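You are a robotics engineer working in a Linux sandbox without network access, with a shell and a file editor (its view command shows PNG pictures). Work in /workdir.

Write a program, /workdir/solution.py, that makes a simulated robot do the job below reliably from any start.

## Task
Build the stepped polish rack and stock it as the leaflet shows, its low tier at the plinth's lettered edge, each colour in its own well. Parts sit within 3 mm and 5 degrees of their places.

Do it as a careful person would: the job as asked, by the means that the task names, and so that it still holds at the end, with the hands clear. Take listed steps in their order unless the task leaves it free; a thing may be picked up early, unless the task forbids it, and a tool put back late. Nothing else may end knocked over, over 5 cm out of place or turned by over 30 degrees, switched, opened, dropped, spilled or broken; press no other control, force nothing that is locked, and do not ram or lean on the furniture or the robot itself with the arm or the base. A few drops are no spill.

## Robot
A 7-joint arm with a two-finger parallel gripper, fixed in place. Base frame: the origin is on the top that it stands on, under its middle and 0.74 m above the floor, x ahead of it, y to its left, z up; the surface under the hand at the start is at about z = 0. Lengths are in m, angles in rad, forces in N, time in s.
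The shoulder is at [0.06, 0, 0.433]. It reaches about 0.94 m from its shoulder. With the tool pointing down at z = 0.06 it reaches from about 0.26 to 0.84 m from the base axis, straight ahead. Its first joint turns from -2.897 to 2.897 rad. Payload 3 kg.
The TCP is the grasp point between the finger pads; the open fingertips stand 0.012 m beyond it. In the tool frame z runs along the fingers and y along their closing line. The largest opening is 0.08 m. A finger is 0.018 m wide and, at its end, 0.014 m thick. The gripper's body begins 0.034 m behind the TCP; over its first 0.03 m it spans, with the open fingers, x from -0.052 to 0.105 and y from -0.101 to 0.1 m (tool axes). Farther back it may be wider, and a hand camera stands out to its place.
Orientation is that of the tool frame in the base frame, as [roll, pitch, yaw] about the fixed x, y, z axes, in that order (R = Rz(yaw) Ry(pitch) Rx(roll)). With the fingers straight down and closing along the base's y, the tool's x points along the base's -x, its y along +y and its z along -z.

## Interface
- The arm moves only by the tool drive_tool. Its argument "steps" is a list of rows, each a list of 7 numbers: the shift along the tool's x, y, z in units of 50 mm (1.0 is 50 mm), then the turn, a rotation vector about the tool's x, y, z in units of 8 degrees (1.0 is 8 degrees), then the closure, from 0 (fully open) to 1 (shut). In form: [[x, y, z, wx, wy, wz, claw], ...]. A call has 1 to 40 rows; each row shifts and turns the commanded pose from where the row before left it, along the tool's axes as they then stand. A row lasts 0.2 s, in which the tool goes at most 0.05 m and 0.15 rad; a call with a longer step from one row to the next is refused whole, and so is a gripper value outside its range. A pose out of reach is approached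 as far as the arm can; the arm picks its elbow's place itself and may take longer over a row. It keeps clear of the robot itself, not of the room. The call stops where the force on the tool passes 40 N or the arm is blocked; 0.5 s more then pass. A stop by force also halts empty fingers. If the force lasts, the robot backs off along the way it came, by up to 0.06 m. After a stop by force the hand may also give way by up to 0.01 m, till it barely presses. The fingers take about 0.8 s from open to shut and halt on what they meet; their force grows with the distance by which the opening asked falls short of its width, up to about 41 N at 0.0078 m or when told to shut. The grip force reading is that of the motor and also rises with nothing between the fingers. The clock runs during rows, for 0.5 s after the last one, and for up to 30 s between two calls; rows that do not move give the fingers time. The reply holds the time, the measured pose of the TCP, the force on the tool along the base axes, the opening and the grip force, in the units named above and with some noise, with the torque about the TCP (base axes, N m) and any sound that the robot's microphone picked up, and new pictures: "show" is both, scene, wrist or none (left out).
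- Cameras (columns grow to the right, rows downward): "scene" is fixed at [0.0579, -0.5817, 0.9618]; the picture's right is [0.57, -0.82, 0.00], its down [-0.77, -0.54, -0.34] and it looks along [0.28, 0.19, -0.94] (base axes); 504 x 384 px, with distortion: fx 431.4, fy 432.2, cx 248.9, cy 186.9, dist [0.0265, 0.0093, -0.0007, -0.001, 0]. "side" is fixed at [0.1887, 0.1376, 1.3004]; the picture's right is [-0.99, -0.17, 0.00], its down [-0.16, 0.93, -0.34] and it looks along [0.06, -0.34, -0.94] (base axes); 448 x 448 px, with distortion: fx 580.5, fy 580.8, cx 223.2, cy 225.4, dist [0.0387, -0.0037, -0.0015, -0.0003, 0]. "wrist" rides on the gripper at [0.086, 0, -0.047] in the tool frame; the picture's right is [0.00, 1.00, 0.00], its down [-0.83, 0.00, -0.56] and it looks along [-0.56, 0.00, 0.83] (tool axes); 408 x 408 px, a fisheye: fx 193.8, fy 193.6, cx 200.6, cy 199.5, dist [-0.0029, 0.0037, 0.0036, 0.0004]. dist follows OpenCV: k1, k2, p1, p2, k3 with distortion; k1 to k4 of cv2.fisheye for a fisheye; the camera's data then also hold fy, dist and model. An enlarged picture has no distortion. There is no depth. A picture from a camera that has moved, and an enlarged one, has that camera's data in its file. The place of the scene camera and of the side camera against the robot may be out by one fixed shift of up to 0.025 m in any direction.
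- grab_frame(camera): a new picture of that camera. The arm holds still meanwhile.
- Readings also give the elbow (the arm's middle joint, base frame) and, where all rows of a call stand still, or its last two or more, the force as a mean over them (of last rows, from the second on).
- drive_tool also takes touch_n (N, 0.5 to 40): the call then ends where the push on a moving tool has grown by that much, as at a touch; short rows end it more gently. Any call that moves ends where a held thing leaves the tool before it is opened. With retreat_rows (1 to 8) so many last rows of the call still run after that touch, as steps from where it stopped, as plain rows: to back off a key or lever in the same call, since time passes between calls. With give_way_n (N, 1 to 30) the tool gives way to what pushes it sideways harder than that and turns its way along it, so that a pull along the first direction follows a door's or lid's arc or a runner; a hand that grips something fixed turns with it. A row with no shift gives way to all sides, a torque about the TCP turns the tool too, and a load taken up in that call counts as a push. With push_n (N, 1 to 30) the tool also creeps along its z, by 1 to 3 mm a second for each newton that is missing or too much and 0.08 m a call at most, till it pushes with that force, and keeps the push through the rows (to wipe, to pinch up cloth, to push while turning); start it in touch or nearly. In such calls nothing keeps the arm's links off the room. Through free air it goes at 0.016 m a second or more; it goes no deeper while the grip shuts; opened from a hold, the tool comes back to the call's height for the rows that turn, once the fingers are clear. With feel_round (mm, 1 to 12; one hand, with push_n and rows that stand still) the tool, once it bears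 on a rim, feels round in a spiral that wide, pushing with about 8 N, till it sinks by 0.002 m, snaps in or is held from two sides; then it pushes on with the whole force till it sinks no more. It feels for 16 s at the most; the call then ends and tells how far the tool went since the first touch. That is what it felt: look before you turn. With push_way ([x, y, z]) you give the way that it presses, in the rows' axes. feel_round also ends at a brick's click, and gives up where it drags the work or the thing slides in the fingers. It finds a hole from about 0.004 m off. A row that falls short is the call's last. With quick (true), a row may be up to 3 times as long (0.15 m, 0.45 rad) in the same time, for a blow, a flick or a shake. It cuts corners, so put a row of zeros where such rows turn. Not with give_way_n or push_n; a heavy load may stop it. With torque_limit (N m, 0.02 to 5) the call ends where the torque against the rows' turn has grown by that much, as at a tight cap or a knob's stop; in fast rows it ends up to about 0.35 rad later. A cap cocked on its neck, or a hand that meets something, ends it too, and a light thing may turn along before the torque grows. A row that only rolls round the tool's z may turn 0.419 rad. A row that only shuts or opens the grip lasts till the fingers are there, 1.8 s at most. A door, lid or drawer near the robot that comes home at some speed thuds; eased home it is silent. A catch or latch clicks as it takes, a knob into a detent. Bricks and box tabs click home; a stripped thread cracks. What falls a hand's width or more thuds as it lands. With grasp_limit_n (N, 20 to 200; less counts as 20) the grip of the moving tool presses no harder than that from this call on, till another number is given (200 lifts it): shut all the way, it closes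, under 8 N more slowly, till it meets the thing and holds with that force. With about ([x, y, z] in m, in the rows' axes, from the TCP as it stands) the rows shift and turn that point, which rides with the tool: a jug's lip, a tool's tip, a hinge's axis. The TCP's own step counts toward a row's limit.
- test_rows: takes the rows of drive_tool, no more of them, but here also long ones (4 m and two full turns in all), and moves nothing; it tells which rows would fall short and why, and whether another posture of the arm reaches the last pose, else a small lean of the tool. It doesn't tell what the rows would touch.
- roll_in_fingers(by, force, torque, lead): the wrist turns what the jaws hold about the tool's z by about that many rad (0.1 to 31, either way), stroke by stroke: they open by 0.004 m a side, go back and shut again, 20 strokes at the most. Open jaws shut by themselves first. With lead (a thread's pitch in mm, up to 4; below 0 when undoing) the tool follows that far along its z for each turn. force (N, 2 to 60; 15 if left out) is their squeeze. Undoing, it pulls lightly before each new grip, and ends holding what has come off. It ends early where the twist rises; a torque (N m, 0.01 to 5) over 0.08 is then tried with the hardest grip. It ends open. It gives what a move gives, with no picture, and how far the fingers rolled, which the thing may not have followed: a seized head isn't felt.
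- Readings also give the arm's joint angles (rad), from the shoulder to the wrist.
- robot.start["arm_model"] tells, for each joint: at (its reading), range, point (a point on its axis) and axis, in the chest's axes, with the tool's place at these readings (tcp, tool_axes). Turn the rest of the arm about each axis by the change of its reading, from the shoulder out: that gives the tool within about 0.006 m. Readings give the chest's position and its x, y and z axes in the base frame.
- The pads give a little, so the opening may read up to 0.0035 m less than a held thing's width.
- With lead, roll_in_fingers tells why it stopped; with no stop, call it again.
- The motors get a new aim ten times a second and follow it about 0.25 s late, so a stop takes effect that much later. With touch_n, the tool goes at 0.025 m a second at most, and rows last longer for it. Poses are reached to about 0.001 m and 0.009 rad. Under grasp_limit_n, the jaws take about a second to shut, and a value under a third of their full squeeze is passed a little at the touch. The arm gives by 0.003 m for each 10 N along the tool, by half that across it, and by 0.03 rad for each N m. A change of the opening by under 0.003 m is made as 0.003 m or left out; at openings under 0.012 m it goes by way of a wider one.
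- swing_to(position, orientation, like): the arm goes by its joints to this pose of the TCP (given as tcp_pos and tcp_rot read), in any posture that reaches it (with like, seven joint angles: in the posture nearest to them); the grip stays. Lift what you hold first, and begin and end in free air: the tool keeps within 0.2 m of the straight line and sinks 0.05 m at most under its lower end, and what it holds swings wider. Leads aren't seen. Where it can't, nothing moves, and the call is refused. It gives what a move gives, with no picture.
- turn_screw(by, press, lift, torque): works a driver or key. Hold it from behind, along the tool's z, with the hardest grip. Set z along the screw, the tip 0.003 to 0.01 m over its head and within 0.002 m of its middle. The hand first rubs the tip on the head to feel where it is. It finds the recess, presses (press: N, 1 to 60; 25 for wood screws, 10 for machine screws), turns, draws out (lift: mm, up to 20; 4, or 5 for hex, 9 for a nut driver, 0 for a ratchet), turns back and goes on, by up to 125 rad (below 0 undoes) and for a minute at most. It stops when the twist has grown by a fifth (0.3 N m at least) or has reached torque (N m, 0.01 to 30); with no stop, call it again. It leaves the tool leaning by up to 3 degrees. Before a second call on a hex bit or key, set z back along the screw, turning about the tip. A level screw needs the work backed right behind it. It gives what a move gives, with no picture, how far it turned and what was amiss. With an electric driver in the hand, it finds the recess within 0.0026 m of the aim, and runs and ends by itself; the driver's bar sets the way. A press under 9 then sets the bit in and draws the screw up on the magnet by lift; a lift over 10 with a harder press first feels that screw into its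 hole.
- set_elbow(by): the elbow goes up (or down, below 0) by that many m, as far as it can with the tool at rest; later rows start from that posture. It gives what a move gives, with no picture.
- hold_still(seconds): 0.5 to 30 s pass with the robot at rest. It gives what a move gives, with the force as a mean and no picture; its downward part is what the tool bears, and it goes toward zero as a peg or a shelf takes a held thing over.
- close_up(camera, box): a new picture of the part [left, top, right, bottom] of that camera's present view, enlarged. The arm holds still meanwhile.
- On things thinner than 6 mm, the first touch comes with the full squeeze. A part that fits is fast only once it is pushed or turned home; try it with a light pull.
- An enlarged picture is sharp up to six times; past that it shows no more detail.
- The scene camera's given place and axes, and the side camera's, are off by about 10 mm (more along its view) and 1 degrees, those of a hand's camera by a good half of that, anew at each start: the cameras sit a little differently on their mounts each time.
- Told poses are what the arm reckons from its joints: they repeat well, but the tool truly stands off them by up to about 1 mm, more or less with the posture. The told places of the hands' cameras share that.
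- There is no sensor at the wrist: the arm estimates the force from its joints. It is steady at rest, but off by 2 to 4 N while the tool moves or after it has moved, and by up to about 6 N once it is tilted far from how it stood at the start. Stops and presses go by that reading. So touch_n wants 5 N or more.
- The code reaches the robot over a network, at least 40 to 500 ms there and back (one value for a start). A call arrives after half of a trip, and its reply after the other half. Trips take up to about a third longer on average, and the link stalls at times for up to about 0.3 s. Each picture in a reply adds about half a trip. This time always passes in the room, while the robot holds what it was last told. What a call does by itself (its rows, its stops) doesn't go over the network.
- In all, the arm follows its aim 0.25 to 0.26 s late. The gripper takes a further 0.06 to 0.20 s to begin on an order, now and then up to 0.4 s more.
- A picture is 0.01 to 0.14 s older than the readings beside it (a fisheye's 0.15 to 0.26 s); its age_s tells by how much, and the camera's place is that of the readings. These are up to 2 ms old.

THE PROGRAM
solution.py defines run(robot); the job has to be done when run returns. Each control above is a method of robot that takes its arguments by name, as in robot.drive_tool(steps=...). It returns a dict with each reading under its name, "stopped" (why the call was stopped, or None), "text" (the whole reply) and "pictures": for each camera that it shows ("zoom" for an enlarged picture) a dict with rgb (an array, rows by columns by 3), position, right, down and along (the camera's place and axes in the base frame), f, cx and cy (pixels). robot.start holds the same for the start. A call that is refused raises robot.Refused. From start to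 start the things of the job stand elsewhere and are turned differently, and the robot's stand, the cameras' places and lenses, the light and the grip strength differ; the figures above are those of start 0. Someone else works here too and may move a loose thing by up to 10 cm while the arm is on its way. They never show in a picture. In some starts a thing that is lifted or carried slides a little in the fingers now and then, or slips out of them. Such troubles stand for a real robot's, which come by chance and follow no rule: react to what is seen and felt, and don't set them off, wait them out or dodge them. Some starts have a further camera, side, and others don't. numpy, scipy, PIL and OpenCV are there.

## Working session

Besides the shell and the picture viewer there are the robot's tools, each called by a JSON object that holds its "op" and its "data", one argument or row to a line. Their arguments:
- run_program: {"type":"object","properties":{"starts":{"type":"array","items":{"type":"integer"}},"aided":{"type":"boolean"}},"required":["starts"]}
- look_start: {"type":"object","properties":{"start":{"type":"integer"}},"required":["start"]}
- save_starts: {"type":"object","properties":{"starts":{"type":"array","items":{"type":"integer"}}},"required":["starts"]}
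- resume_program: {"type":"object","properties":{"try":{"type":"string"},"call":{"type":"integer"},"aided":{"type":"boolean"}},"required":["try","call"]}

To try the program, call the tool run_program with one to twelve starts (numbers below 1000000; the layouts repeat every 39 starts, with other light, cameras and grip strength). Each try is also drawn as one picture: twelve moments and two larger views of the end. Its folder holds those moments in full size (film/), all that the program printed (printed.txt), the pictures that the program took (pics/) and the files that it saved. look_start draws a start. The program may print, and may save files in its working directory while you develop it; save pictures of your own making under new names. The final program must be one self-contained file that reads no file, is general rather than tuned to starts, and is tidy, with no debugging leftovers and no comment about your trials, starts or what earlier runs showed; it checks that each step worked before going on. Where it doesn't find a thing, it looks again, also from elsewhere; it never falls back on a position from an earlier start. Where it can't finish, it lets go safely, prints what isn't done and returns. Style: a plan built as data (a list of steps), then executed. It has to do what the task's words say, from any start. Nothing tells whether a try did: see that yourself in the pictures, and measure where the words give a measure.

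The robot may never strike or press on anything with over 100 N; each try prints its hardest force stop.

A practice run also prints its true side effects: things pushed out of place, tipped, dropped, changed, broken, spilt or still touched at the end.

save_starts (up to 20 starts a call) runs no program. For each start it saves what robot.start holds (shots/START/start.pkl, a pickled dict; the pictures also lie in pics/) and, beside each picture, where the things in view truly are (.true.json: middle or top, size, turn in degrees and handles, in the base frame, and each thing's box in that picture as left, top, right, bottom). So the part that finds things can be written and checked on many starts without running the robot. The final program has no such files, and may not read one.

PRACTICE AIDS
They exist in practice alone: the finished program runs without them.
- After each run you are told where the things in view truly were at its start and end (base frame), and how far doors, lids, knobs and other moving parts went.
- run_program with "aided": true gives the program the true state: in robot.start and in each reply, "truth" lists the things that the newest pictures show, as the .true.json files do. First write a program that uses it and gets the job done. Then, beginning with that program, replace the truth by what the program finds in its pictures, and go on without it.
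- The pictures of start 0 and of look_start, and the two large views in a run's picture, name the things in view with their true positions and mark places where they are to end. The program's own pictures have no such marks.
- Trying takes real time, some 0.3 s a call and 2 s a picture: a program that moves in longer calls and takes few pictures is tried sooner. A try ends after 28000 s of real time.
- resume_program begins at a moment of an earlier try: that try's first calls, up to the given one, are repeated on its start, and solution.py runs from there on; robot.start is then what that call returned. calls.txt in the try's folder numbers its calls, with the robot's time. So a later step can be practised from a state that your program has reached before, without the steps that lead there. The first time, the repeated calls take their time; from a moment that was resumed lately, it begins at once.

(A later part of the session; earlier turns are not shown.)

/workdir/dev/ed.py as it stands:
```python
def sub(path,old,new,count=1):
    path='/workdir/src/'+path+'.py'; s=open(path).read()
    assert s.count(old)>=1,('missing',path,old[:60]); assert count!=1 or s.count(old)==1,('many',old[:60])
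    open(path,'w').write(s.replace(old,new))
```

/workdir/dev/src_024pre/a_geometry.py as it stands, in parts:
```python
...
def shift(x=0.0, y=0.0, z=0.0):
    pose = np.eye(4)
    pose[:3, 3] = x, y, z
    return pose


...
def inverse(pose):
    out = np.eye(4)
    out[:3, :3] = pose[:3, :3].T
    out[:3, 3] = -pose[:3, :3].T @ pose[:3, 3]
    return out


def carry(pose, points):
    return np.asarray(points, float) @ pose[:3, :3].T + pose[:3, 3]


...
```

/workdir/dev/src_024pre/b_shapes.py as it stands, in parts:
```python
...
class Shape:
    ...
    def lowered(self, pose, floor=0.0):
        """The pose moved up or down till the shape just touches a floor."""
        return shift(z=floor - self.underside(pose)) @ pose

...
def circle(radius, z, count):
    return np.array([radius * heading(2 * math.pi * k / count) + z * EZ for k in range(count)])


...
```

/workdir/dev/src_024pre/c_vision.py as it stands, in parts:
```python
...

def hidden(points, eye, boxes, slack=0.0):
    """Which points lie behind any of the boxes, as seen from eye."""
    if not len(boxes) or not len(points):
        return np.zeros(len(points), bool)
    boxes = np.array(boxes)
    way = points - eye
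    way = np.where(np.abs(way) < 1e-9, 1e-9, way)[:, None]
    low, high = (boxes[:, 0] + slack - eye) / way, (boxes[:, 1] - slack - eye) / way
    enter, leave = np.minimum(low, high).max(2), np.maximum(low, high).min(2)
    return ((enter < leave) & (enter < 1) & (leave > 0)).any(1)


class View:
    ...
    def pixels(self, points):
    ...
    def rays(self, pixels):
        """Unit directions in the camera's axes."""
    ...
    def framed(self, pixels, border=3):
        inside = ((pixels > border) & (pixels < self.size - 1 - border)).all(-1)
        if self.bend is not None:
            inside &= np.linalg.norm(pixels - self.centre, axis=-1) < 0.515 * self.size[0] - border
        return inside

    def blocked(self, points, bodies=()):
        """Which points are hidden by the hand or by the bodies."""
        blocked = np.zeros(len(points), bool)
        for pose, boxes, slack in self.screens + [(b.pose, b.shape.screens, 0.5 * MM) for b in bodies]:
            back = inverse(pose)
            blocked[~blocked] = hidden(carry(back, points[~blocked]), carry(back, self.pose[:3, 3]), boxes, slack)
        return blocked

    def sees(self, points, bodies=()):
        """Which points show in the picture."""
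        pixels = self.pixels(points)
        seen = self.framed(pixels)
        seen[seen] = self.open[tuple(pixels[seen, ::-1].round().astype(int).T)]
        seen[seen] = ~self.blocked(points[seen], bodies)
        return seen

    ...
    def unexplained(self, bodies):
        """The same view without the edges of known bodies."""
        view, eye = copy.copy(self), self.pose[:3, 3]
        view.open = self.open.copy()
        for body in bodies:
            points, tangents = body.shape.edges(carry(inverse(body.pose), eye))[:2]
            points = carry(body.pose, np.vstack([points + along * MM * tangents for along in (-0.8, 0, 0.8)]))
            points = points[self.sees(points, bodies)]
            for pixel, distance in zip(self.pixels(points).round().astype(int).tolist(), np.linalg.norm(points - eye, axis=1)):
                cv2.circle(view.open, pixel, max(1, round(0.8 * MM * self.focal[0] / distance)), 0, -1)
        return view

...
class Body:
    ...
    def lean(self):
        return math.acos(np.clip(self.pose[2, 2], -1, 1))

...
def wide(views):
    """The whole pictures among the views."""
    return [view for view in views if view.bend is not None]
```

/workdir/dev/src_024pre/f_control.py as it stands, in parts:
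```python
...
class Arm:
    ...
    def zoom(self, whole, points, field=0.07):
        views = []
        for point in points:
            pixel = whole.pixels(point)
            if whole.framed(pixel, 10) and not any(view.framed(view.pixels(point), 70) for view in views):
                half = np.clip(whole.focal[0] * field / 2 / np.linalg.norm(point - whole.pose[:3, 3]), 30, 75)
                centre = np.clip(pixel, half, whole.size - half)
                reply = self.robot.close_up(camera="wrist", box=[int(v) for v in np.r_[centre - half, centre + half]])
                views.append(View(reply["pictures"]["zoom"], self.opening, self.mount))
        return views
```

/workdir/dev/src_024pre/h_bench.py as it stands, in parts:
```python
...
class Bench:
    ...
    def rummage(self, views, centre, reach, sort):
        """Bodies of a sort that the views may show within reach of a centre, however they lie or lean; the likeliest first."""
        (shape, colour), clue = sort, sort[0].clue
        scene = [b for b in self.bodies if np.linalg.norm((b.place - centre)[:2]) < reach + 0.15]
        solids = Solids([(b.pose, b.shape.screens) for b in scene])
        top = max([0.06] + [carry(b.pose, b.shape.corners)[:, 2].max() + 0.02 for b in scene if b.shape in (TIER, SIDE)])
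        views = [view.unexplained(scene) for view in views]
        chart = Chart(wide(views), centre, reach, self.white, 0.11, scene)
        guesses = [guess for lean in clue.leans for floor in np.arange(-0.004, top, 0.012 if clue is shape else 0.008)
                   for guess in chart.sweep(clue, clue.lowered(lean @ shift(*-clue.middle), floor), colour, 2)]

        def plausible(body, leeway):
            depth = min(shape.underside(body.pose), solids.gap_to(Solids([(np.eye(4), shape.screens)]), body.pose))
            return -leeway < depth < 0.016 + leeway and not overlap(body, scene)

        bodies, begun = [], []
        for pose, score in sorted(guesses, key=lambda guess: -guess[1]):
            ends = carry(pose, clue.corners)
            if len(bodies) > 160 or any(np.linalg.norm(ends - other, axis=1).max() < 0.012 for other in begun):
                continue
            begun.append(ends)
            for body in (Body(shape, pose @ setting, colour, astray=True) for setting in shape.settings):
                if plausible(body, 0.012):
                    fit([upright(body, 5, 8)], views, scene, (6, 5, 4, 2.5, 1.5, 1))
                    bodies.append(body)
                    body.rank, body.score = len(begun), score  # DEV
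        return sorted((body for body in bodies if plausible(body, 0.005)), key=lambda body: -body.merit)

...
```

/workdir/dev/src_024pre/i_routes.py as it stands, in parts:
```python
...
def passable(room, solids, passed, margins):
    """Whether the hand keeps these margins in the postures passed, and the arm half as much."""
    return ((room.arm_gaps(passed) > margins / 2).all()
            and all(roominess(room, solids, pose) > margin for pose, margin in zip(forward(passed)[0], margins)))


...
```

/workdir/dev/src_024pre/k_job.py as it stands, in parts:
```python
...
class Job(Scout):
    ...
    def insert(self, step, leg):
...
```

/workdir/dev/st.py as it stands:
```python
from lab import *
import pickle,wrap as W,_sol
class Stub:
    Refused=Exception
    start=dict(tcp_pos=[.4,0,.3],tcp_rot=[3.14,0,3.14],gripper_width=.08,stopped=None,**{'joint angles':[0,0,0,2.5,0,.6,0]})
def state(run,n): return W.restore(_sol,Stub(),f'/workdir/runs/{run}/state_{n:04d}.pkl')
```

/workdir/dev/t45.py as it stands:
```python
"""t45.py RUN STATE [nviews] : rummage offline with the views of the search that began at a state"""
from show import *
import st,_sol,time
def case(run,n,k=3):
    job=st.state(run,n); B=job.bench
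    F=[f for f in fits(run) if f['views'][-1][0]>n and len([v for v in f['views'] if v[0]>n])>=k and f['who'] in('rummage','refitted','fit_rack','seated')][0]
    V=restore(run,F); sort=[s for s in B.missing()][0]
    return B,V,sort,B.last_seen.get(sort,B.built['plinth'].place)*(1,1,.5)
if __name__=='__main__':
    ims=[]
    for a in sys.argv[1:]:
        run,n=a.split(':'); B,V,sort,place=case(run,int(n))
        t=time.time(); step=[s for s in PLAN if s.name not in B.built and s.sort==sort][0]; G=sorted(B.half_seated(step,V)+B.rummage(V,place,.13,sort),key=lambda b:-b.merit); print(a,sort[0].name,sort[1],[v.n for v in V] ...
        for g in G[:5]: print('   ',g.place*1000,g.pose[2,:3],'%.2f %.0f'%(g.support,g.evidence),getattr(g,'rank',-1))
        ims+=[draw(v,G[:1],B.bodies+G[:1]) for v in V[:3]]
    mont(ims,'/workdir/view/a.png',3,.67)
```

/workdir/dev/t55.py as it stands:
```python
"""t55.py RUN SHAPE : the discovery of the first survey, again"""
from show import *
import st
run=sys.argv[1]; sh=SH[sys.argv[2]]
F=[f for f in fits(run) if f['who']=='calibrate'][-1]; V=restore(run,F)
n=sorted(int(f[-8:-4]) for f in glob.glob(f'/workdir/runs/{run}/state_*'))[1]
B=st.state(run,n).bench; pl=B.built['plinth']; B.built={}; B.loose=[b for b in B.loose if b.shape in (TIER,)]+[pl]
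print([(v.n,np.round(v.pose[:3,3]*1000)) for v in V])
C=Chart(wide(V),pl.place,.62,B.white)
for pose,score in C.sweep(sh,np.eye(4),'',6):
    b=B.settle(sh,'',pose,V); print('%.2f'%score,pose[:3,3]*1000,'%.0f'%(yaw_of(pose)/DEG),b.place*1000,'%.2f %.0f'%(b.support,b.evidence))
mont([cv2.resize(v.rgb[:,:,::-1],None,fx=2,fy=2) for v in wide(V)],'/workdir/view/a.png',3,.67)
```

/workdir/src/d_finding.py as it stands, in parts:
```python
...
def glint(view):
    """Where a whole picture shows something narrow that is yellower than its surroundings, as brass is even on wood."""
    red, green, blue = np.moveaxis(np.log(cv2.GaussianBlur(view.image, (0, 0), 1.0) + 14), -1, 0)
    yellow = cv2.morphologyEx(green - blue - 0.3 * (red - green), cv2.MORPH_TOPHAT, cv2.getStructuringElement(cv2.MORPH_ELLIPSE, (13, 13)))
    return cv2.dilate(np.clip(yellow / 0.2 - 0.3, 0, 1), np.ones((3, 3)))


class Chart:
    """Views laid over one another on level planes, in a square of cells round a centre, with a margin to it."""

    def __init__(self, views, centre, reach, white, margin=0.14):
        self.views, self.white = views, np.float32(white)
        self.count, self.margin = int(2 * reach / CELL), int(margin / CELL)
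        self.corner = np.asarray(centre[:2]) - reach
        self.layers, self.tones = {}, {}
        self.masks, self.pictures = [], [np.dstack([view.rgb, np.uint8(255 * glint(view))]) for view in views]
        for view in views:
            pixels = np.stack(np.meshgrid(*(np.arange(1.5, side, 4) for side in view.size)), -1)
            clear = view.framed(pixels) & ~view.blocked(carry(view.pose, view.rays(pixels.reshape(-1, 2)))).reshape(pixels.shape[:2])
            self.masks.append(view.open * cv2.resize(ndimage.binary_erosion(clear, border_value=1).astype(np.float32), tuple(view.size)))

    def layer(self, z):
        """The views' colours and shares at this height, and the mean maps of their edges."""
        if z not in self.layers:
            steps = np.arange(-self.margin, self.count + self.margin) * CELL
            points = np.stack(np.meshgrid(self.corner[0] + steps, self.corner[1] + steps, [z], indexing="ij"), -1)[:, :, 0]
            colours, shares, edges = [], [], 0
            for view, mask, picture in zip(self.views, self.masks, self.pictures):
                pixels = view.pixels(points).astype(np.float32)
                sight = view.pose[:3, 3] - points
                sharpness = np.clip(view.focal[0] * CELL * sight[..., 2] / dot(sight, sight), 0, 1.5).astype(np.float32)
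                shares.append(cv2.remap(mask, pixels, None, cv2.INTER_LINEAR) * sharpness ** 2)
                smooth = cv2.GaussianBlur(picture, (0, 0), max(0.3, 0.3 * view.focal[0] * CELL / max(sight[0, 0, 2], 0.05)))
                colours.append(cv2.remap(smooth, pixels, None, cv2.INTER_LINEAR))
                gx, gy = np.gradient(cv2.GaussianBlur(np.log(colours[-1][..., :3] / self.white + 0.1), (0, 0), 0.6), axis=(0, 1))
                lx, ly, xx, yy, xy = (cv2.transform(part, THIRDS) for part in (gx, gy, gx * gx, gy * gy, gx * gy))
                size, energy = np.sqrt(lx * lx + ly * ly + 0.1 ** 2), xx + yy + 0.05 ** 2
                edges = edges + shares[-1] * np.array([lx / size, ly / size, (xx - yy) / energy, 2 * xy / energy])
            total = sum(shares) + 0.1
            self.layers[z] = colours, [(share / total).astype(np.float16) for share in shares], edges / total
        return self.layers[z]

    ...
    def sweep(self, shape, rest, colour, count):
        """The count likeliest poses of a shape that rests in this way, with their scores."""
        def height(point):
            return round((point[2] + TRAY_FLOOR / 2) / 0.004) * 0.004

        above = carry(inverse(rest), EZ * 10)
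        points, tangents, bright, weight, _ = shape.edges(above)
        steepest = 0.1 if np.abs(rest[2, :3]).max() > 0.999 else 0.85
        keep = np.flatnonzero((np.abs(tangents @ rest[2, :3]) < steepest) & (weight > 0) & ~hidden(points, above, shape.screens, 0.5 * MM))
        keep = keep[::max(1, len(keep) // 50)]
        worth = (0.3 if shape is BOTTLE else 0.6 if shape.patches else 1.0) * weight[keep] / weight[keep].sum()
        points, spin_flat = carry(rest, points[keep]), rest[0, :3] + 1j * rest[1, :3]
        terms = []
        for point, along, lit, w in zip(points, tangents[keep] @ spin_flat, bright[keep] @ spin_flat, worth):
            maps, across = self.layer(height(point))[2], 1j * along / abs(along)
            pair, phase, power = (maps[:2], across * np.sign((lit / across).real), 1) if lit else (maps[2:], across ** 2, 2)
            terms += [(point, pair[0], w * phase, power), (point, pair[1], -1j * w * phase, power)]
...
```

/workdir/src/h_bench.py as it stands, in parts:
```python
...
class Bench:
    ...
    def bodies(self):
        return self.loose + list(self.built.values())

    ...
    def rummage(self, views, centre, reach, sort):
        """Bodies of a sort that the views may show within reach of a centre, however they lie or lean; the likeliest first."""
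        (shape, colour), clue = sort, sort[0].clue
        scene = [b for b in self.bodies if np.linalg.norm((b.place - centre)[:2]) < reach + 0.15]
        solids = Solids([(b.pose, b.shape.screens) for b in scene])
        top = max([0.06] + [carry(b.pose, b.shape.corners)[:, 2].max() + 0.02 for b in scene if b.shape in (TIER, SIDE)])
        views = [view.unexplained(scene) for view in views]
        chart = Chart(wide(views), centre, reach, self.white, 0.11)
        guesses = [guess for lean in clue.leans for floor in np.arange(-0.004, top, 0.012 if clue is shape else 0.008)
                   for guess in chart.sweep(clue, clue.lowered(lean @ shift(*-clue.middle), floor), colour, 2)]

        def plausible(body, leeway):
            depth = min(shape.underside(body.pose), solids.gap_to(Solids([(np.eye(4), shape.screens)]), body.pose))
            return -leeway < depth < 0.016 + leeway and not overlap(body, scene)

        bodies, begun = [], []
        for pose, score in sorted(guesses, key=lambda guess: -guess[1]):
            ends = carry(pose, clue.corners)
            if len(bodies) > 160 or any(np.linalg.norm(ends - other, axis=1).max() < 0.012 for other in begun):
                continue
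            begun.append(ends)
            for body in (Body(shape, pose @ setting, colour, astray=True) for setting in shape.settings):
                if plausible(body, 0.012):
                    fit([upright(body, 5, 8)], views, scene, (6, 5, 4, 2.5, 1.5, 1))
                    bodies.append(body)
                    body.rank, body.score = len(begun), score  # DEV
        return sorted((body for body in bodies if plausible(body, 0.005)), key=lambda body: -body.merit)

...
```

View /workdir/view/a.png

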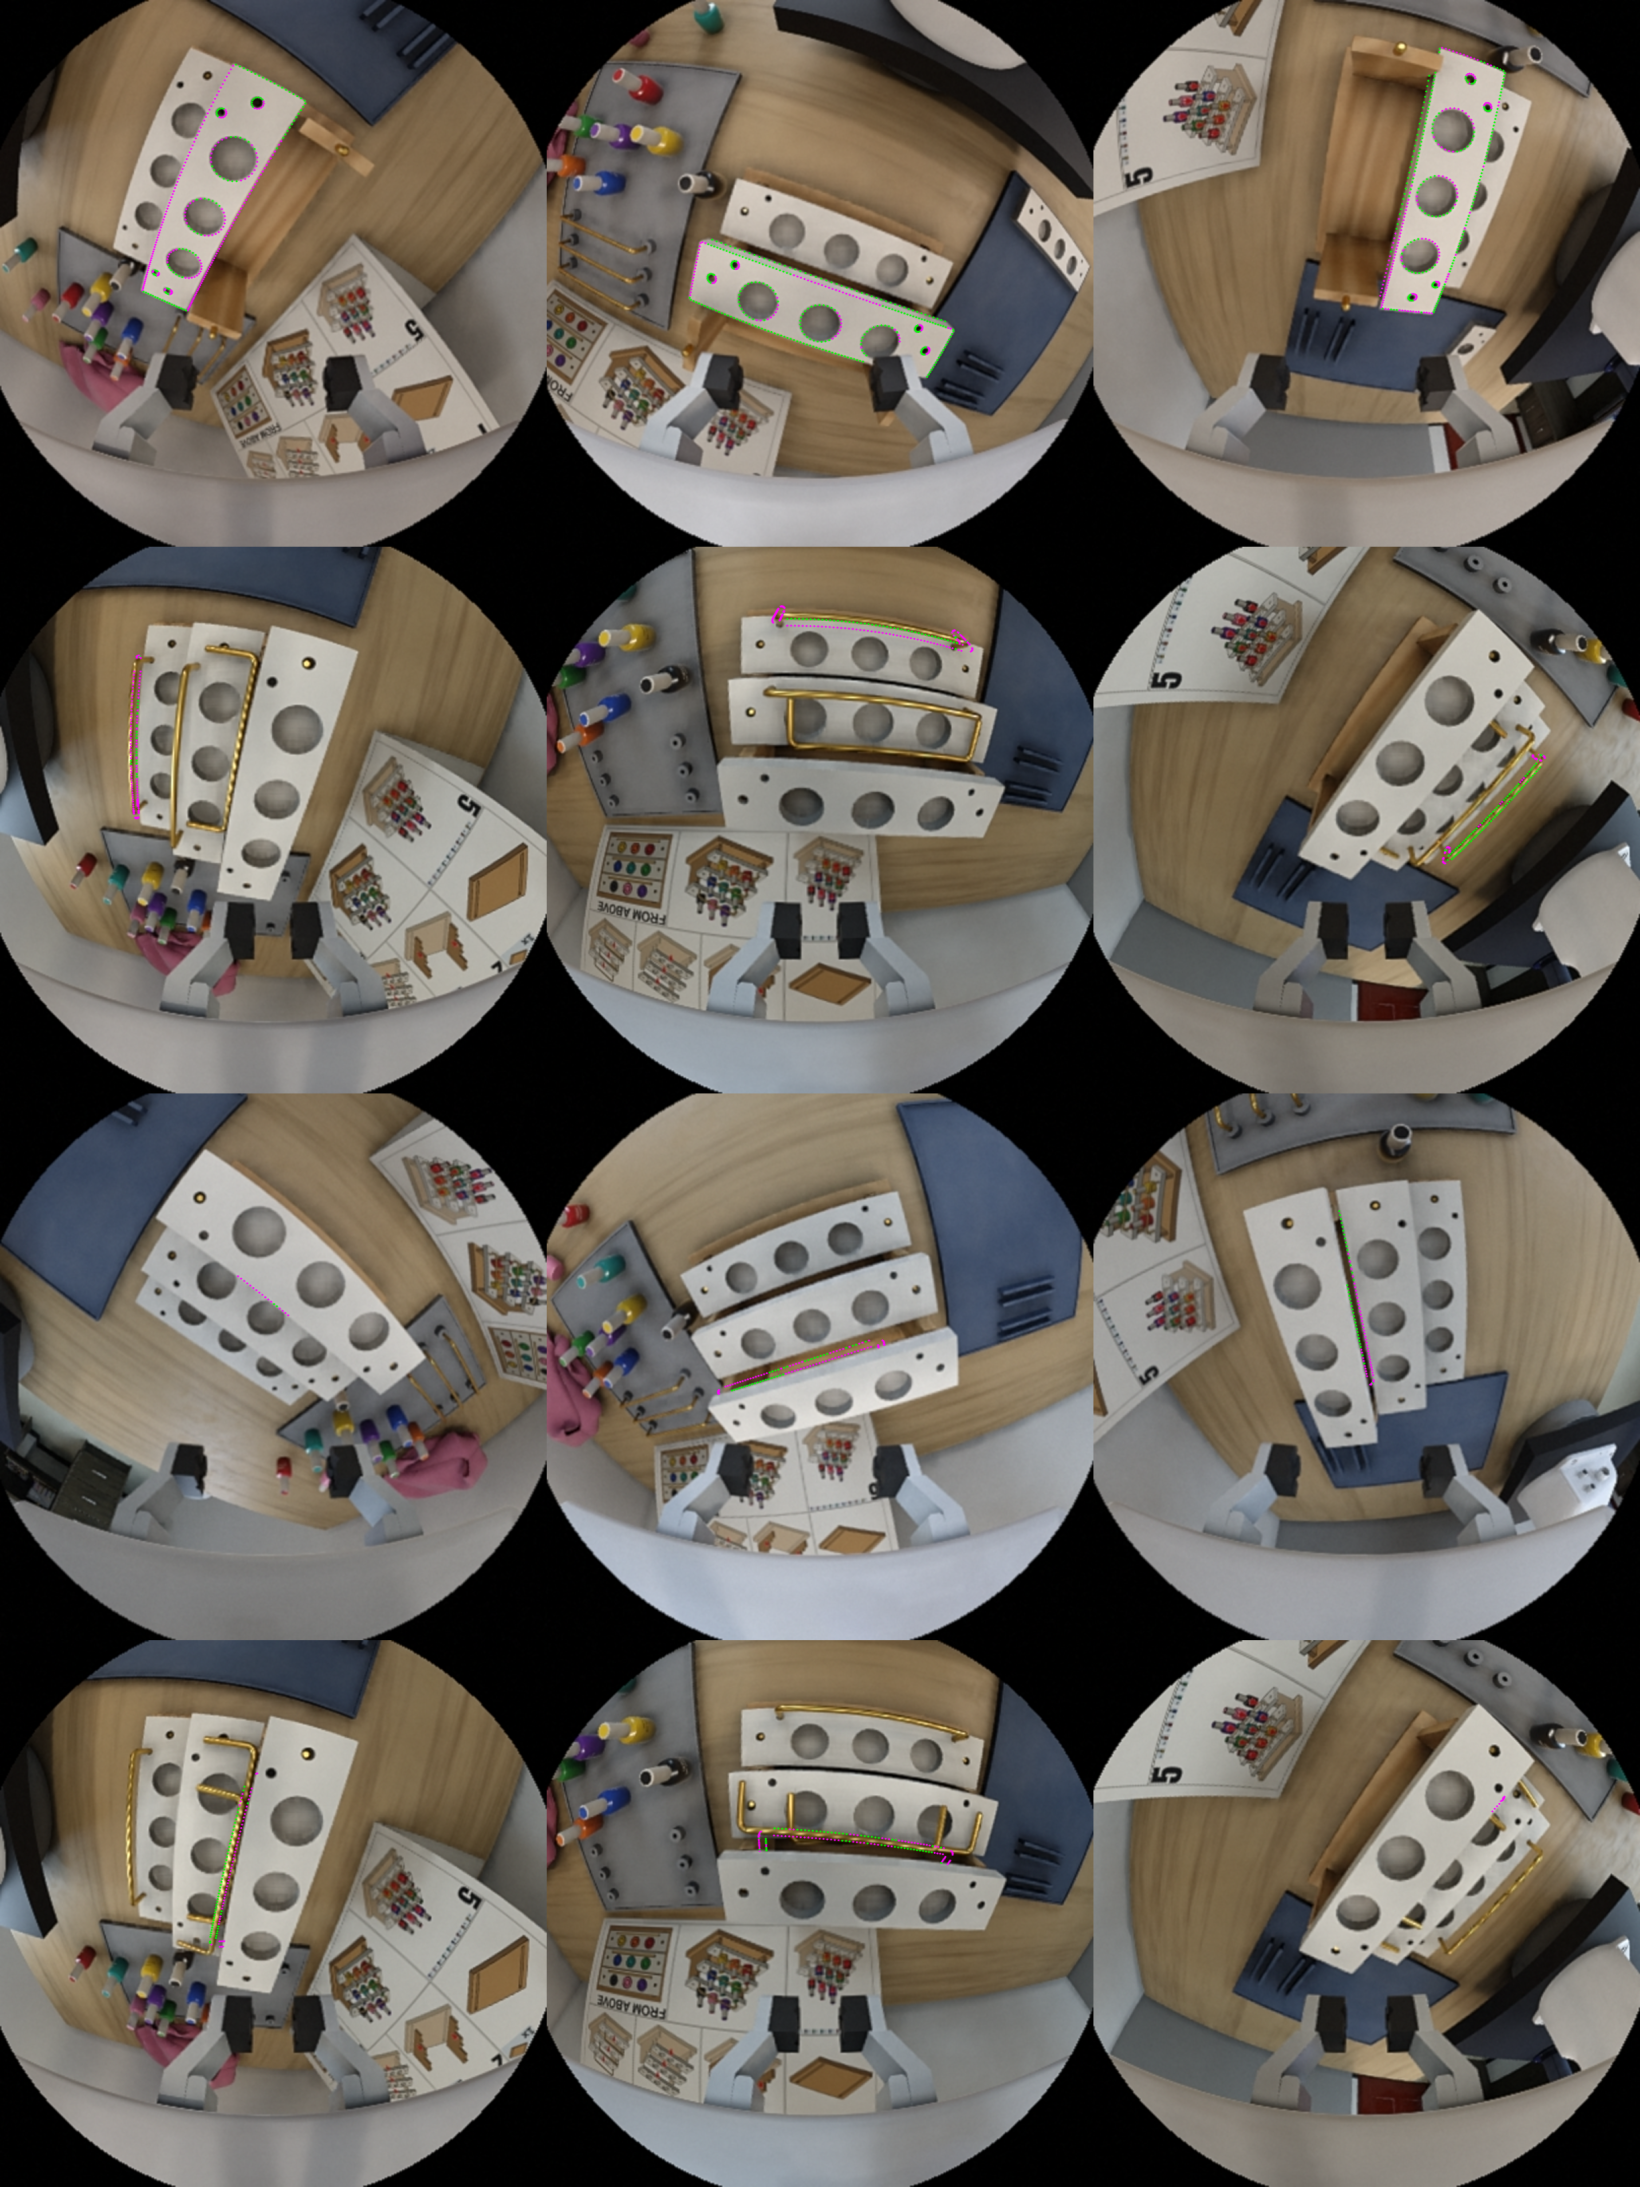

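```bash
cd /workdir && export OMP_NUM_THREADS=1 && python3 - <<'E'
import sys; sys.path.insert(0,'dev')
from ed import sub
sub('c_vision','''        """The same view without the edges of known bodies."""''','''        """The same view without the edges and the round portions of known bodies."""''')
sub('c_vision','''            points = carry(body.pose, np.vstack([points + along * MM * tangents for along in (-0.8, 0, 0.8)]))
            points = points[self.sees(points, bodies)]
            for pixel, distance in zip(self.pixels(points).round().astype(int).tolist(), np.linalg.norm(points - eye, axis=1)):
                cv2.circle(view.open, pixel, max(1, round(0.8 * MM * self.focal[0] / distance)), 0, -1)
''','''            seen = self.sees(carry(body.pose, points), bodies)
            for along in (-0.8 * MM, 0, 0.8 * MM):
                centres = carry(body.pose, body.shape.samples[seen, :3] + along * tangents[seen])
                radii = (body.shape.samples[seen, 12] + 0.8 * MM) * self.focal[0] / np.linalg.norm(centres - eye, axis=1)
                for pixel, radius in zip(self.pixels(centres).round().astype(int).tolist(), radii):
                    cv2.circle(view.open, pixel, max(1, round(radius)), 0, -1)
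''')
E
cat > dev/t56.py <<'E'
from t45 import *
run,n=sys.argv[1].split(':'); B,V,sort,place=case(run,int(n))
scene=B.bodies
U=[v.unexplained(scene) for v in V]
ims=[]
for v in U[:3]:
    ims.append((v.rgb*(0.4+0.6*v.open[...,None])).astype(np.uint8))
for v in U[:3]:
    g=glint(v); ims.append(np.dstack([np.uint8(255*g*v.open)]*3))
im=np.vstack([np.hstack(ims[:3]),np.hstack(ims[3:])])
cv2.imwrite('/workdir/view/a.png',cv2.resize(im[...,::-1],None,fx=1.3,fy=1.3))
ch=Chart(wide(U),place,.13,B.white,.11); clue=RAIL.clue
G=[g for lean in clue.leans for floor in np.arange(-0.004,.15,.008) for g in ch.sweep(clue,clue.lowered(lean@shift(*-clue.middle),floor),'',2)]
for p,s in sorted(G,key=lambda g:-g[1])[:25]: print(np.round(p[:3,3]*1000),np.round(p[:3,0],2),'%.2f'%s)
E
rm -f view/a.png; python3 dev/t56.py 023_start84:298
```

```text
[ 391. -140.  146.] [ 0.5  -0.55 -0.67] 0.69
[ 374. -123.  170.] [ 0.5  -0.55 -0.67] 0.67
[ 376. -123.  167.] [ 0.53 -0.41 -0.74] 0.66
[ 381. -125.  159.] [ 0.53 -0.41 -0.74] 0.65
[276.  -8.  77.] [0.07 1.   0.  ] 0.65
[274.  -5.  68.] [ 0.04  0.99 -0.1 ] 0.64
[ 399. -140.  135.] [ 0.38 -0.78 -0.5 ] 0.63
[ 389. -140.  151.] [ 0.38 -0.78 -0.5 ] 0.63
[ 386. -130.  151.] [ 0.47 -0.47 -0.74] 0.63
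[ 394. -140.  143.] [ 0.38 -0.78 -0.5 ] 0.61
[ 394. -135.  141.] [ 0.45 -0.67 -0.59] 0.61
[ 386. -140.  154.] [ 0.5  -0.55 -0.67] 0.61
[276.  -5.  76.] [-0.04  0.99 -0.1 ] 0.60
[271. -15.  69.] [0.07 1.   0.  ] 0.60
[ 371. -130.  175.] [ 0.38 -0.78 -0.5 ] 0.60
[ 399. -140.  133.] [ 0.38 -0.71 -0.59] 0.60
[ 379. -125.  162.] [ 0.5  -0.55 -0.67] 0.60
[ 396. -138.  138.] [ 0.5  -0.55 -0.67] 0.59
[ 399. -140.  135.] [ 0.53 -0.41 -0.74] 0.59
[321. -68.  55.] [-0.49 -0.09 -0.87] 0.59
[274.   7.  67.] [ 0.02  0.98 -0.21] 0.59
[ 376. -138.  167.] [ 0.38 -0.78 -0.5 ] 0.59
[ 389. -140.  149.] [ 0.45 -0.67 -0.59] 0.58
[271.  -0.  58.] [-0.    0.95 -0.31] 0.58
[ 381. -140.  159.] [ 0.38 -0.78 -0.5 ] 0.58
```

View /workdir/view/a.png

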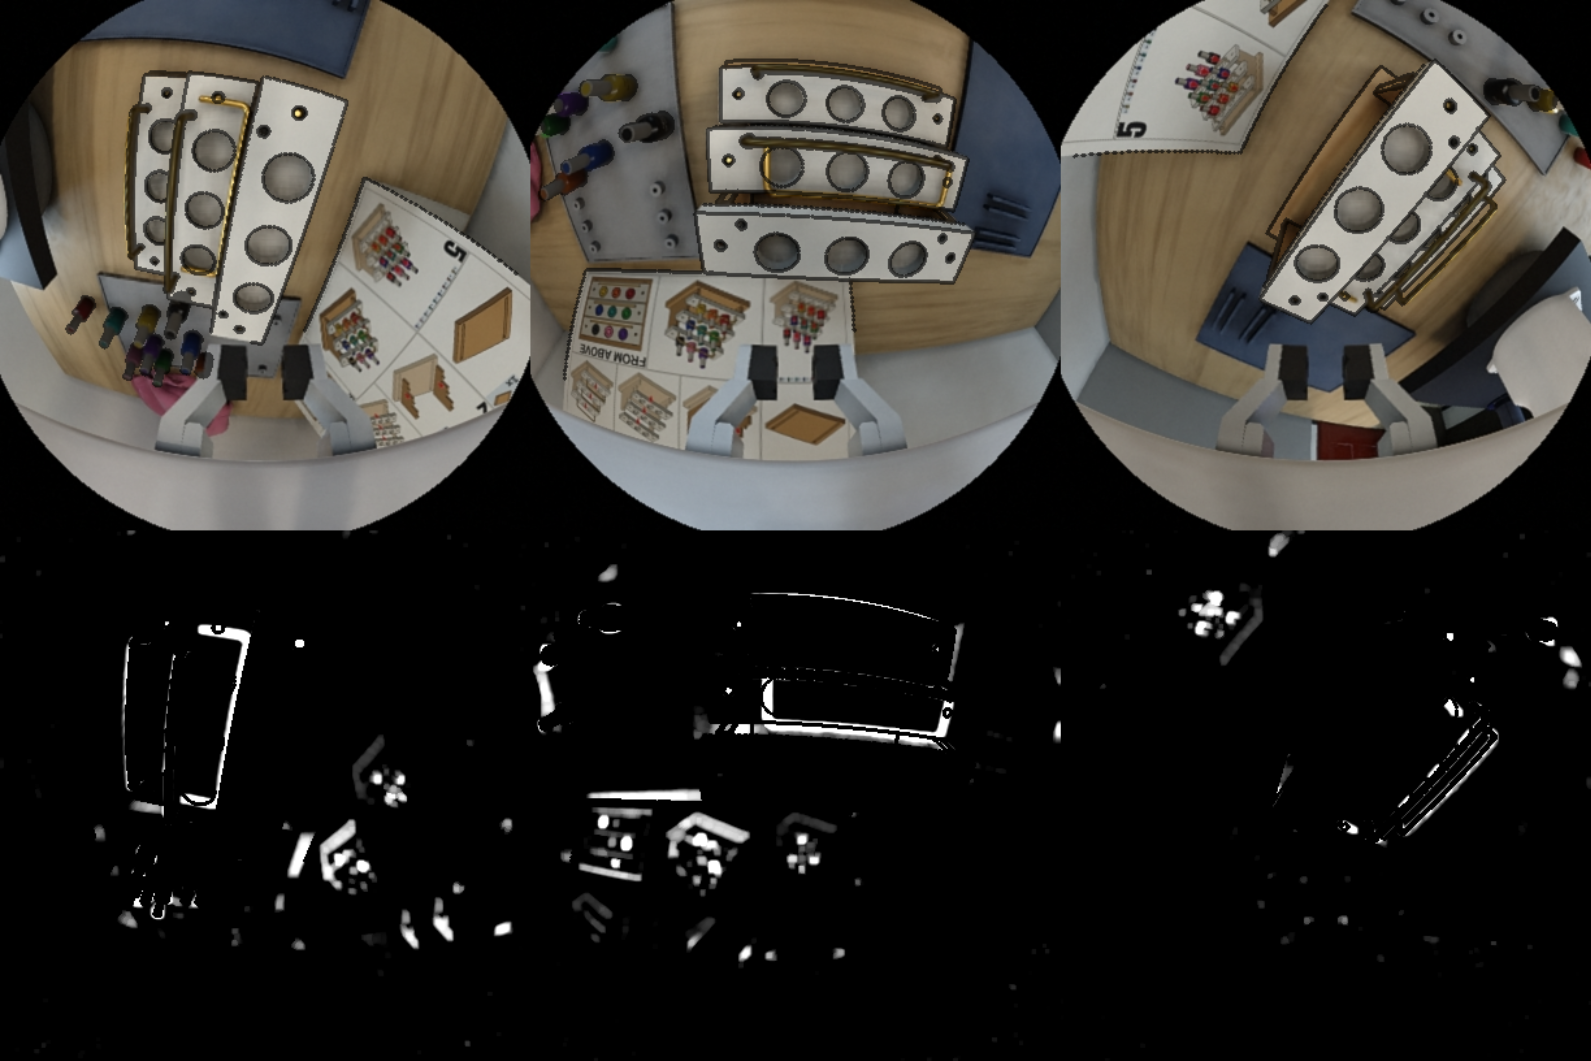

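```bash
cd /workdir && export OMP_NUM_THREADS=1 && grep -n "hidden(\|blocked(" src/* && python3 - <<'E'
import sys; sys.path.insert(0,'dev')
from ed import sub
sub('c_vision','''def hidden(points, eye, boxes, slack=0.0):
    """Which points lie behind any of the boxes, as seen from eye."""
    if not len(boxes) or not len(points):
        return np.zeros(len(points), bool)
    boxes = np.array(boxes)
    way = points - eye
    way = np.where(np.abs(way) < 1e-9, 1e-9, way)[:, None]
    low, high = (boxes[:, 0] + slack - eye) / way, (boxes[:, 1] - slack - eye) / way
    enter, leave = np.minimum(low, high).max(2), np.maximum(low, high).min(2)
    return ((enter < leave) & (enter < 1) & (leave > 0)).any(1)
''','''def clear_share(points, eye, boxes, slack=0.0):
    """What share of the way from eye to each point lies before any of the boxes."""
    boxes, way = np.array(boxes), points - eye
    way = np.where(np.abs(way) < 1e-9, 1e-9, way)[:, None]
    low, high = (boxes[:, 0] + slack - eye) / way, (boxes[:, 1] - slack - eye) / way
    enter, leave = np.minimum(low, high).max(2), np.maximum(low, high).min(2)
    return enter.min(1, initial=1.0, where=(enter < leave) & (leave > 0))
''')
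sub('c_vision','''    def blocked(self, points, bodies=()):
        """Which points are hidden by the hand or by the bodies."""
        blocked = np.zeros(len(points), bool)
        for pose, boxes, slack in self.screens + [(b.pose, b.shape.screens, 0.5 * MM) for b in bodies]:
            back = inverse(pose)
            blocked[~blocked] = hidden(carry(back, points[~blocked]), carry(back, self.pose[:3, 3]), boxes, slack)
        return blocked
''','''    def clear(self, points, bodies=()):
        """What share of the way to each point lies before the hand and the bodies."""
        eye, shares = self.pose[:3, 3], 1.0
        for pose, boxes, slack in self.screens + [(b.pose, b.shape.screens, 0.5 * MM) for b in bodies]:
            back = inverse(pose)
            shares = np.minimum(shares, clear_share(carry(back, points), carry(back, eye), boxes, slack))
        return shares
''')
sub('c_vision','seen[seen] = ~self.blocked(points[seen], bodies)','seen[seen] = self.clear(points[seen], bodies) == 1')
sub('d_finding','''    return cv2.dilate(np.clip(yellow / 0.2 - 0.3, 0, 1), np.ones((3, 3)))''','''    return cv2.dilate(np.clip(yellow / 0.2 - 0.3, 0, 1) * view.open, np.ones((3, 3)))''')
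sub('d_finding','''    """Views laid over one another on level planes, in a square of cells round a centre, with a margin to it."""

    def __init__(self, views, centre, reach, white, margin=0.14):''','''    """Views laid over one another on level planes, in a square of cells round a centre, with a margin to it.
    A place may be hidden by known bodies in some of the views without loss."""

    def __init__(self, views, centre, reach, white, margin=0.14, known=()):''')
sub('d_finding','''        self.masks, self.pictures = [], [np.dstack([view.rgb, np.uint8(255 * glint(view))]) for view in views]
        for view in views:
            pixels = np.stack(np.meshgrid(*(np.arange(1.5, side, 4) for side in view.size)), -1)
            clear = view.framed(pixels) & ~view.blocked(carry(view.pose, view.rays(pixels.reshape(-1, 2)))).reshape(pixels.shape[:2])
            self.masks.append(view.open * cv2.resize(ndimage.binary_erosion(clear, border_value=1).astype(np.float32), tuple(view.size)))
''','''        self.masks, self.pictures = [], [np.dstack([view.rgb, np.uint8(255 * glint(view))]) for view in views]
        for view in views:
            pixels = np.stack(np.meshgrid(*(np.arange(0.5, side, 2) for side in view.size)), -1)
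            far = carry(view.pose, 2 * view.rays(pixels.reshape(-1, 2)))
            shown = view.framed(pixels) & (view.clear(far) == 1).reshape(pixels.shape[:2])
            maps = [ndimage.binary_erosion(shown, iterations=2, border_value=1), 2 * view.clear(far, known).reshape(shown.shape)]
            self.masks.append(np.dstack([cv2.resize(np.float32(part), tuple(view.size)) for part in maps] + [view.open]))
''')
sub('d_finding','''            colours, shares, edges = [], [], 0
''','''            colours, shares, edges, whole = [], [], 0, 0
''')
sub('d_finding','''                shares.append(cv2.remap(mask, pixels, None, cv2.INTER_LINEAR) * sharpness ** 2)
''','''                shown, depth, fresh = cv2.split(cv2.remap(mask, pixels, None, cv2.INTER_LINEAR))
                whole = whole + shown * sharpness ** 2
                shares.append(shown * sharpness ** 2 * (dot(sight, sight) < (depth + 0.006) ** 2))
''')
sub('d_finding','edges = edges + shares[-1] * np.array(','edges = edges + shares[-1] * fresh * np.array(')
sub('d_finding','total = sum(shares) + 0.1','total = np.maximum(sum(shares), 0.6 * whole) + 0.1')
sub('d_finding','& (weight > 0) & ~hidden(points, above, shape.screens, 0.5 * MM))','& (weight > 0) & (clear_share(points, above, shape.screens, 0.5 * MM) == 1))')
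sub('i_routes','''and not any(
                hidden(carry(inverse(b.pose), [target]), carry(inverse(b.pose), eye), b.shape.screens, MM)[0] for b in screens):''','''and all(
                clear_share(carry(inverse(b.pose), [target]), carry(inverse(b.pose), eye), b.shape.screens, MM) == 1 for b in screens):''')
sub('h_bench','self.white, 0.11)','self.white, 0.11, scene)')
E
sed -i 's/B.white,.11)/B.white,.11,scene)/' dev/t56.py; grep -ln "hidden(\|blocked(" dev/*.py; python3 dev/t56.py 023_start84:298 | head -12;  rm -f view/a.png; time python3 dev/t45.py 023_start102:148 023_start84:298 023_start51:208 023_start84:380
```

```text
src/c_vision.py:20:def hidden(points, eye, boxes, slack=0.0):
src/c_vision.py:86:    def blocked(self, points, bodies=()):
src/c_vision.py:91:            blocked[~blocked] = hidden(carry(back, points[~blocked]), carry(back, self.pose[:3, 3]), boxes, slack)
src/c_vision.py:99:        seen[seen] = ~self.blocked(points[seen], bodies)
src/d_finding.py:44:            clear = view.framed(pixels) & ~view.blocked(carry(view.pose, view.rays(pixels.reshape(-1, 2)))).reshape(pixels.shape[:2])
src/d_finding.py:83:        keep = np.flatnonzero((np.abs(tangents @ rest[2, :3]) < steepest) & (weight > 0) & ~hidden(points, above, shape.screens, 0.5 * MM))
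src/i_routes.py:195:                hidden(carry(inverse(b.pose), [target]), carry(inverse(b.pose), eye), b.shape.screens, MM)[0] for b in screens):
[369.   7. 101.] [0.07 1.   0.  ] 0.79
[369.  -0. 100.] [-0.04 -0.99 -0.1 ] 0.76
[369.  10.  92.] [ 0.04  0.99 -0.1 ] 0.74
[369.   2.  93.] [-0.02 -1.    0.  ] 0.68
[ 376. -120.  167.] [ 0.53 -0.41 -0.74] 0.66
[369.  10.  99.] [ 0.02  0.98 -0.21] 0.66
[ 381. -125.  159.] [ 0.53 -0.41 -0.74] 0.65
[369.  10. 109.] [0.07 1.   0.  ] 0.64
[ 391. -140.  146.] [ 0.43 -0.6  -0.67] 0.63
[ 389. -140.  149.] [ 0.45 -0.67 -0.59] 0.61
[ 386. -135.  154.] [ 0.5  -0.55 -0.67] 0.61
[369.   2. 107.] [-0.07 -0.98 -0.21] 0.61
023_start102:148 tier  [151, 154, 157] [351.36 -16.46  45.35] 95s 111
    [351.65 -16.83  90.03] [-0.07  0.01  1.  ] 0.69 883 -1
    [351.65 -16.84  90.06] [-0.07  0.01  1.  ] 0.69 881 171
    [351.64 -16.86  90.05] [-0.07  0.01  1.  ] 0.69 880 10
    [351.66 -16.83  90.03] [-0.07  0.01  1.  ] 0.69 883 -1
    [351.65 -16.86  90.05] [-0.07  0.01  1.  ] 0.69 880 2
023_start84:298 rail  [301, 304, 307] [378.84 -10.1   65.03] 22s 49
    [368.28   7.96 109.95] [-0.01  0.07 -1.  ] 0.63 223 3
    [353.48   3.41  97.07] [-0.02 -0.98 -0.21] 0.56 327 2
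    [352.76   3.08  96.22] [-0.09 -0.99 -0.06] 0.56 270 2
    [367.3    5.66 110.04] [-0.01  0.12 -0.99] 0.56 261 1
    [366.27   1.   109.97] [ 0.01 -0.17 -0.98] 0.55 260 2
023_start51:208 rail  [211, 214, 217] [ 334.21 -359.75    4.72] 20s 65
    [ 368.88 -387.18   78.95] [-0.01 -0.49  0.87] 0.28 83 9
    [ 356.75 -385.14   73.96] [-0.07  0.27  0.96] 0.28 73 9
    [ 370.24 -390.2    82.03] [-0.08 -0.58  0.81] 0.24 108 9
    [ 359.68 -385.48  113.69] [-0.03  0.02 -1.  ] 0.25 140 4
    [ 371.59 -368.77   77.28] [ 0.18 -0.68  0.71] 0.24 121 3
023_start84:380 rail  [386, 389, 392] [380.08 -10.23  64.2 ] 20s 75
    [347.38 -28.63 101.93] [-0.03 -1.    0.02] 0.58 321 4
    [348.52 -25.26  97.71] [ 0.   -0.98  0.18] 0.57 307 5
    [351.15   3.22  97.84] [ 0.05 -1.    0.08] 0.57 317 6
    [347.58 -34.93  96.68] [ 0.01 -0.98  0.2 ] 0.57 314 3
    [368.4    4.62 113.98] [-0.08 -0.06 -0.99] 0.62 210 1
real	2m38.440s
user	2m37.016s
sys	0m0.489s
```

```bash
cd /workdir && export OMP_NUM_THREADS=1 && (cd dev && timeout 500 python3 t11.py 6 12 > /tmp/t11.txt 2>&1 &) ; time timeout 400 python3 dev/t55.py 023_start51 rail 2>&1 | tail -15; sleep 30; cat /tmp/t11.txt | tail -50; cat dev/devsol.py; cat dev/lg.sh
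```

```text
[(7, array([323.,   0., 400.])), (12, array([ 293., -306.,  401.])), (15, array([ 186., -501.,  401.])), (18, array([  61., -431.,  400.])), (21, array([ 287., -131.,  400.])), (24, array([ 129., -253.,  400.])), (27, array([ 152., -358.,  175.])), (28, array([ 152., -358.,  175.])), (31, array([ 514., -297.,  175.])), (32, array([ 514., -297.,  175.]))]
0.90 [ 381.23 -629.63    0.  ] 91 [ 381.67 -629.74   26.79] 0.50 1094
0.90 [ 416.23 -629.63    0.  ] 91 [ 416.61 -629.17   27.21] 0.52 848
0.75 [ 451.23 -629.63    0.  ] 91 [ 449.84 -631.76   26.14] 0.56 756
0.70 [401.23 -89.63   0.  ] 86 [396.64 -92.76  26.44] 0.27 973
0.47 [ 381.23 -699.63    0.  ] -91 [ 382.03 -704.68   26.58] 0.31 846
0.45 [ 433.73 -864.63    0.  ] -77 [ 429.19 -864.44   26.42] 0.15 412
Traceback (most recent call last):
  File "/workdir/dev/t11.py", line 53, in <module>
    for s in map(int,sys.argv[1:]): simulate(s,verbose=len(sys.argv)<3)
                                    ~~~~~~~~^^^^^^^^^^^^^^^^^^^^^^^^^^^
  File "/workdir/dev/t11.py", line 45, in simulate
    try: j.attempt(step)
         ~~~~~~~~~^^^^^^
  File "/tmp/_sol_8058.py", line 2244, in attempt
    return self.put(step, transfer.put)
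           ~~~~~~~~^^^^^^^^^^^^^^^^^^^^
  File "/workdir/dev/t11.py", line 31, in put
    tr=j.tr; g=j.grasp; c2=j.go(along(leg.way,leg.pose@g.pose)[-1],leg.joints)
                                      ^^^^^^^
AttributeError: 'Step' object has no attribute 'way'
import sys; sys.path.insert(0,'/workdir/dev')
import wrap
def run(robot):
    S=wrap.load(); wrap.make(S)[0](robot)
#!/bin/bash
grep -v -E "^   fit |the force on the tool changed|^   review" /workdir/runs/$1/log.txt | cut -c1-${2:-160}
real	0m6.825s
user	0m6.431s
sys	0m0.392s
```

```bash
cd /workdir && cat dev/t11.py; grep -n "def put\|\.put(" dev/*.py | head
```

```text
from lab import *
import time
def bench_for(s):
    B=Bench(); T=true_bodies(s); pl=[b for b in T if b.shape is PLINTH][0]
    B.built['plinth']=pl; B.loose=[b for b in T if b is not pl]
    cols=iter("red orange yellow green teal blue purple pink black".split())
    for b in B.loose:
        if b.shape is BOTTLE: b.colour=next(cols)
    rot=s in (10,21,28,30)
    r=[b for b in T if b.shape is RAIL]; far=max(r,key=lambda b:b.place[0])
    B.loose.append(Body(LEAFLET,(level(.49,.21,.004,-45*DEG) if rot else level(.505,far.place[1]+.08,.004,-90*DEG))@LEAFLET.rests[0]))
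    d=unit((pl.place-SHOULDER)*(1,1,0)); pl.pose=shift(*d*float(os.environ.get('PUSH',0))*MM)@pl.pose
    B.ground+=[p for b in T for p in carry(b.pose,b.shape.corners)]
    return B
class Fake(Job):
    def __init__(j,B,verbose):
        j.bench=B; j.out=[]; j.verbose=verbose; j.moved=[]; j.grasp=None
        class A: pass
        j.arm=A(); j.arm.joints=np.array([-.3,-.3,0,2.68,0,.76,0]); j.arm.goal=forward(j.arm.joints)[0][0]; j.arm.opening=.08; j.arm.holding=None
    def go(j,pose,joints):
        room,so=j.bench.room(),j.solids()
        try: r=passage(room,so,j.arm.goal,j.arm.joints,pose,joints)
        except Hindrance: j.bench.balks.append(pose); j.out.append('HIND'); raise
        first=[q for p,q in rises(room,so,j.arm.goal,j.arm.joints) if gap(p,r[0])[0]<1e-6][0]; st=[first]+r[1]; c=room.gap_along(np.vstack([swept(a,b) for a,b in zip(st,st[1:])]),so)
        j.arm.goal,j.arm.joints=pose,joints
        return '%d%s'%(c*1000,'p'*(len(r[1])-1)),c
    def take(j,kind,tr):
        j.arm.opening=tr.grasp.opening; j.c1=j.go(along(tr.take.way,tr.take.pose@tr.grasp.pose)[-1],tr.take.joints); j.tr=tr
        j.bench.pick_up(tr.part); j.grasp=replace(tr.grasp.settled); j.arm.opening=tr.grasp.width
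    def put(j,leg,name):
        tr=j.tr; g=j.grasp; c2=j.go(along(leg.way,leg.pose@g.pose)[-1],leg.joints)
        hg=[j.bench.room().hand_gap(hand(g.opening),l.pose@g.pose)*1000 for l in (tr.take,leg)]
        if j.verbose or tr.cost>5 or min(hg)<2 or min(j.c1[1],c2[1])<.010 or name[0]=='R':
            j.out.append('%s:%.1f+%.1f+%.1f/w%d,%d°/%d,%d/%s,%s'%(name,g.cost,tr.take.cost,tr.put.cost,g.width*1000,round(math.degrees(math.acos(min(1,-g.pose[2,2])))),*hg,j.c1[0],c2[0]))
        p=j.bench.held; j.bench.held=None; p.pose=leg.pose; return p
    def set_down(j,kind,leg): p=j.put(leg,'R'); j.bench.loose.append(p); p.astray=kind is not RAILS or leg.pose[2,2]<.9
    def insert(j,step,leg): j.bench.built[step.name]=j.put(leg,step.name[:3] if step.kind is not RAILS else 'r'+step.name[12])
def simulate(s,verbose=False,B=None,steps=PLAN):
    B=B or bench_for(s); t0=time.time(); j=Fake(B,verbose); j.search=lambda sort:None
    for step in steps:
        parts=[b for b in B.loose if (b.shape,b.colour)==step.sort]
        if not parts: continue
        try:
            for _ in range(6):
                try: j.attempt(step)
                except Hindrance: pass
                if step.name in B.built: break
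            else: raise Trouble
        except Trouble:
            j.out.append(step.name+':FAIL'); p=B.held or parts[0]; B.held=None; p.pose=B.seat(step); B.loose=[b for b in B.loose if b is not p]; B.built[step.name]=p
    print(s,'%.0fs'%(time.time()-t0),' '.join(j.out),flush=True)
if __name__=='__main__':
    for s in map(int,sys.argv[1:]): simulate(s,verbose=len(sys.argv)<3)
dev/t11.py:30:    def put(j,leg,name):
dev/t11.py:36:    def set_down(j,kind,leg): p=j.put(leg,'R'); j.bench.loose.append(p); p.astray=kind is not RAILS or leg.pose[2,2]<.9
dev/t11.py:37:    def insert(j,step,leg): j.bench.built[step.name]=j.put(leg,step.name[:3] if step.kind is not RAILS else 'r'+step.name[12])
```

```bash
cd /workdir && export OMP_NUM_THREADS=1 && sed -i 's/def put(j,leg,name)/def lay(j,leg,name)/; s/j\.put(/j.lay(/g' dev/t11.py && (cd dev && timeout 550 python3 t11.py 6 12 24 2>&1 | tail); cp dev/devsol.py solution.py; rm -rf dev/src_024pre; cp -r src dev/src_024
```

```text
6 90s low:4.0+0.3+1.5/w67,0°/28,14/6pp,17pp mid:0.6+2.7+1.9/w47,12°/4,10/27p,16p rail of the low tier:FAIL rm:4.2+1.1+2.2/w4,12°/0,9/22,18 rt:3.2+0.7+2.2/w4,12°/2,9/13,21p red:0.0+1.1+3.5/w15,0°/14,9/19p,4pppp ora:0.0+2.3+3.0/w15,0°/22,5/5p,1pp yel:0.0+0.4+4.9/w15,0°/18,5/11pp,1p gre:0.2+0.4+1.6/w15,15°/22,11/5p,4p
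12 18s R:5.0+0.6+4.5/w67,30°/7,7/19,13 rl:1.9+0.3+1.1/w4,2°/6,0/37,27
24 130s low:4.0+0.3+1.4/w67,0°/28,14/28,17pp rail of the low tier:FAIL rm:3.2+1.8+2.1/w4,12°/-1,9/19,15pp HIND HIND HIND HIND HIND HIND red bottle:FAIL ora:0.1+0.4+4.4/w15,10°/12,6/34,0pp yel:0.1+0.5+2.4/w15,10°/18,5/6p,7pp gre:0.2+0.6+1.0/w15,15°/16,11/12p,4p tea:0.2+0.2+1.7/w15,15°/13,5/12p,4p blu:0.2+0.2+1.3/w15,15°/41,5/12p,4p
```

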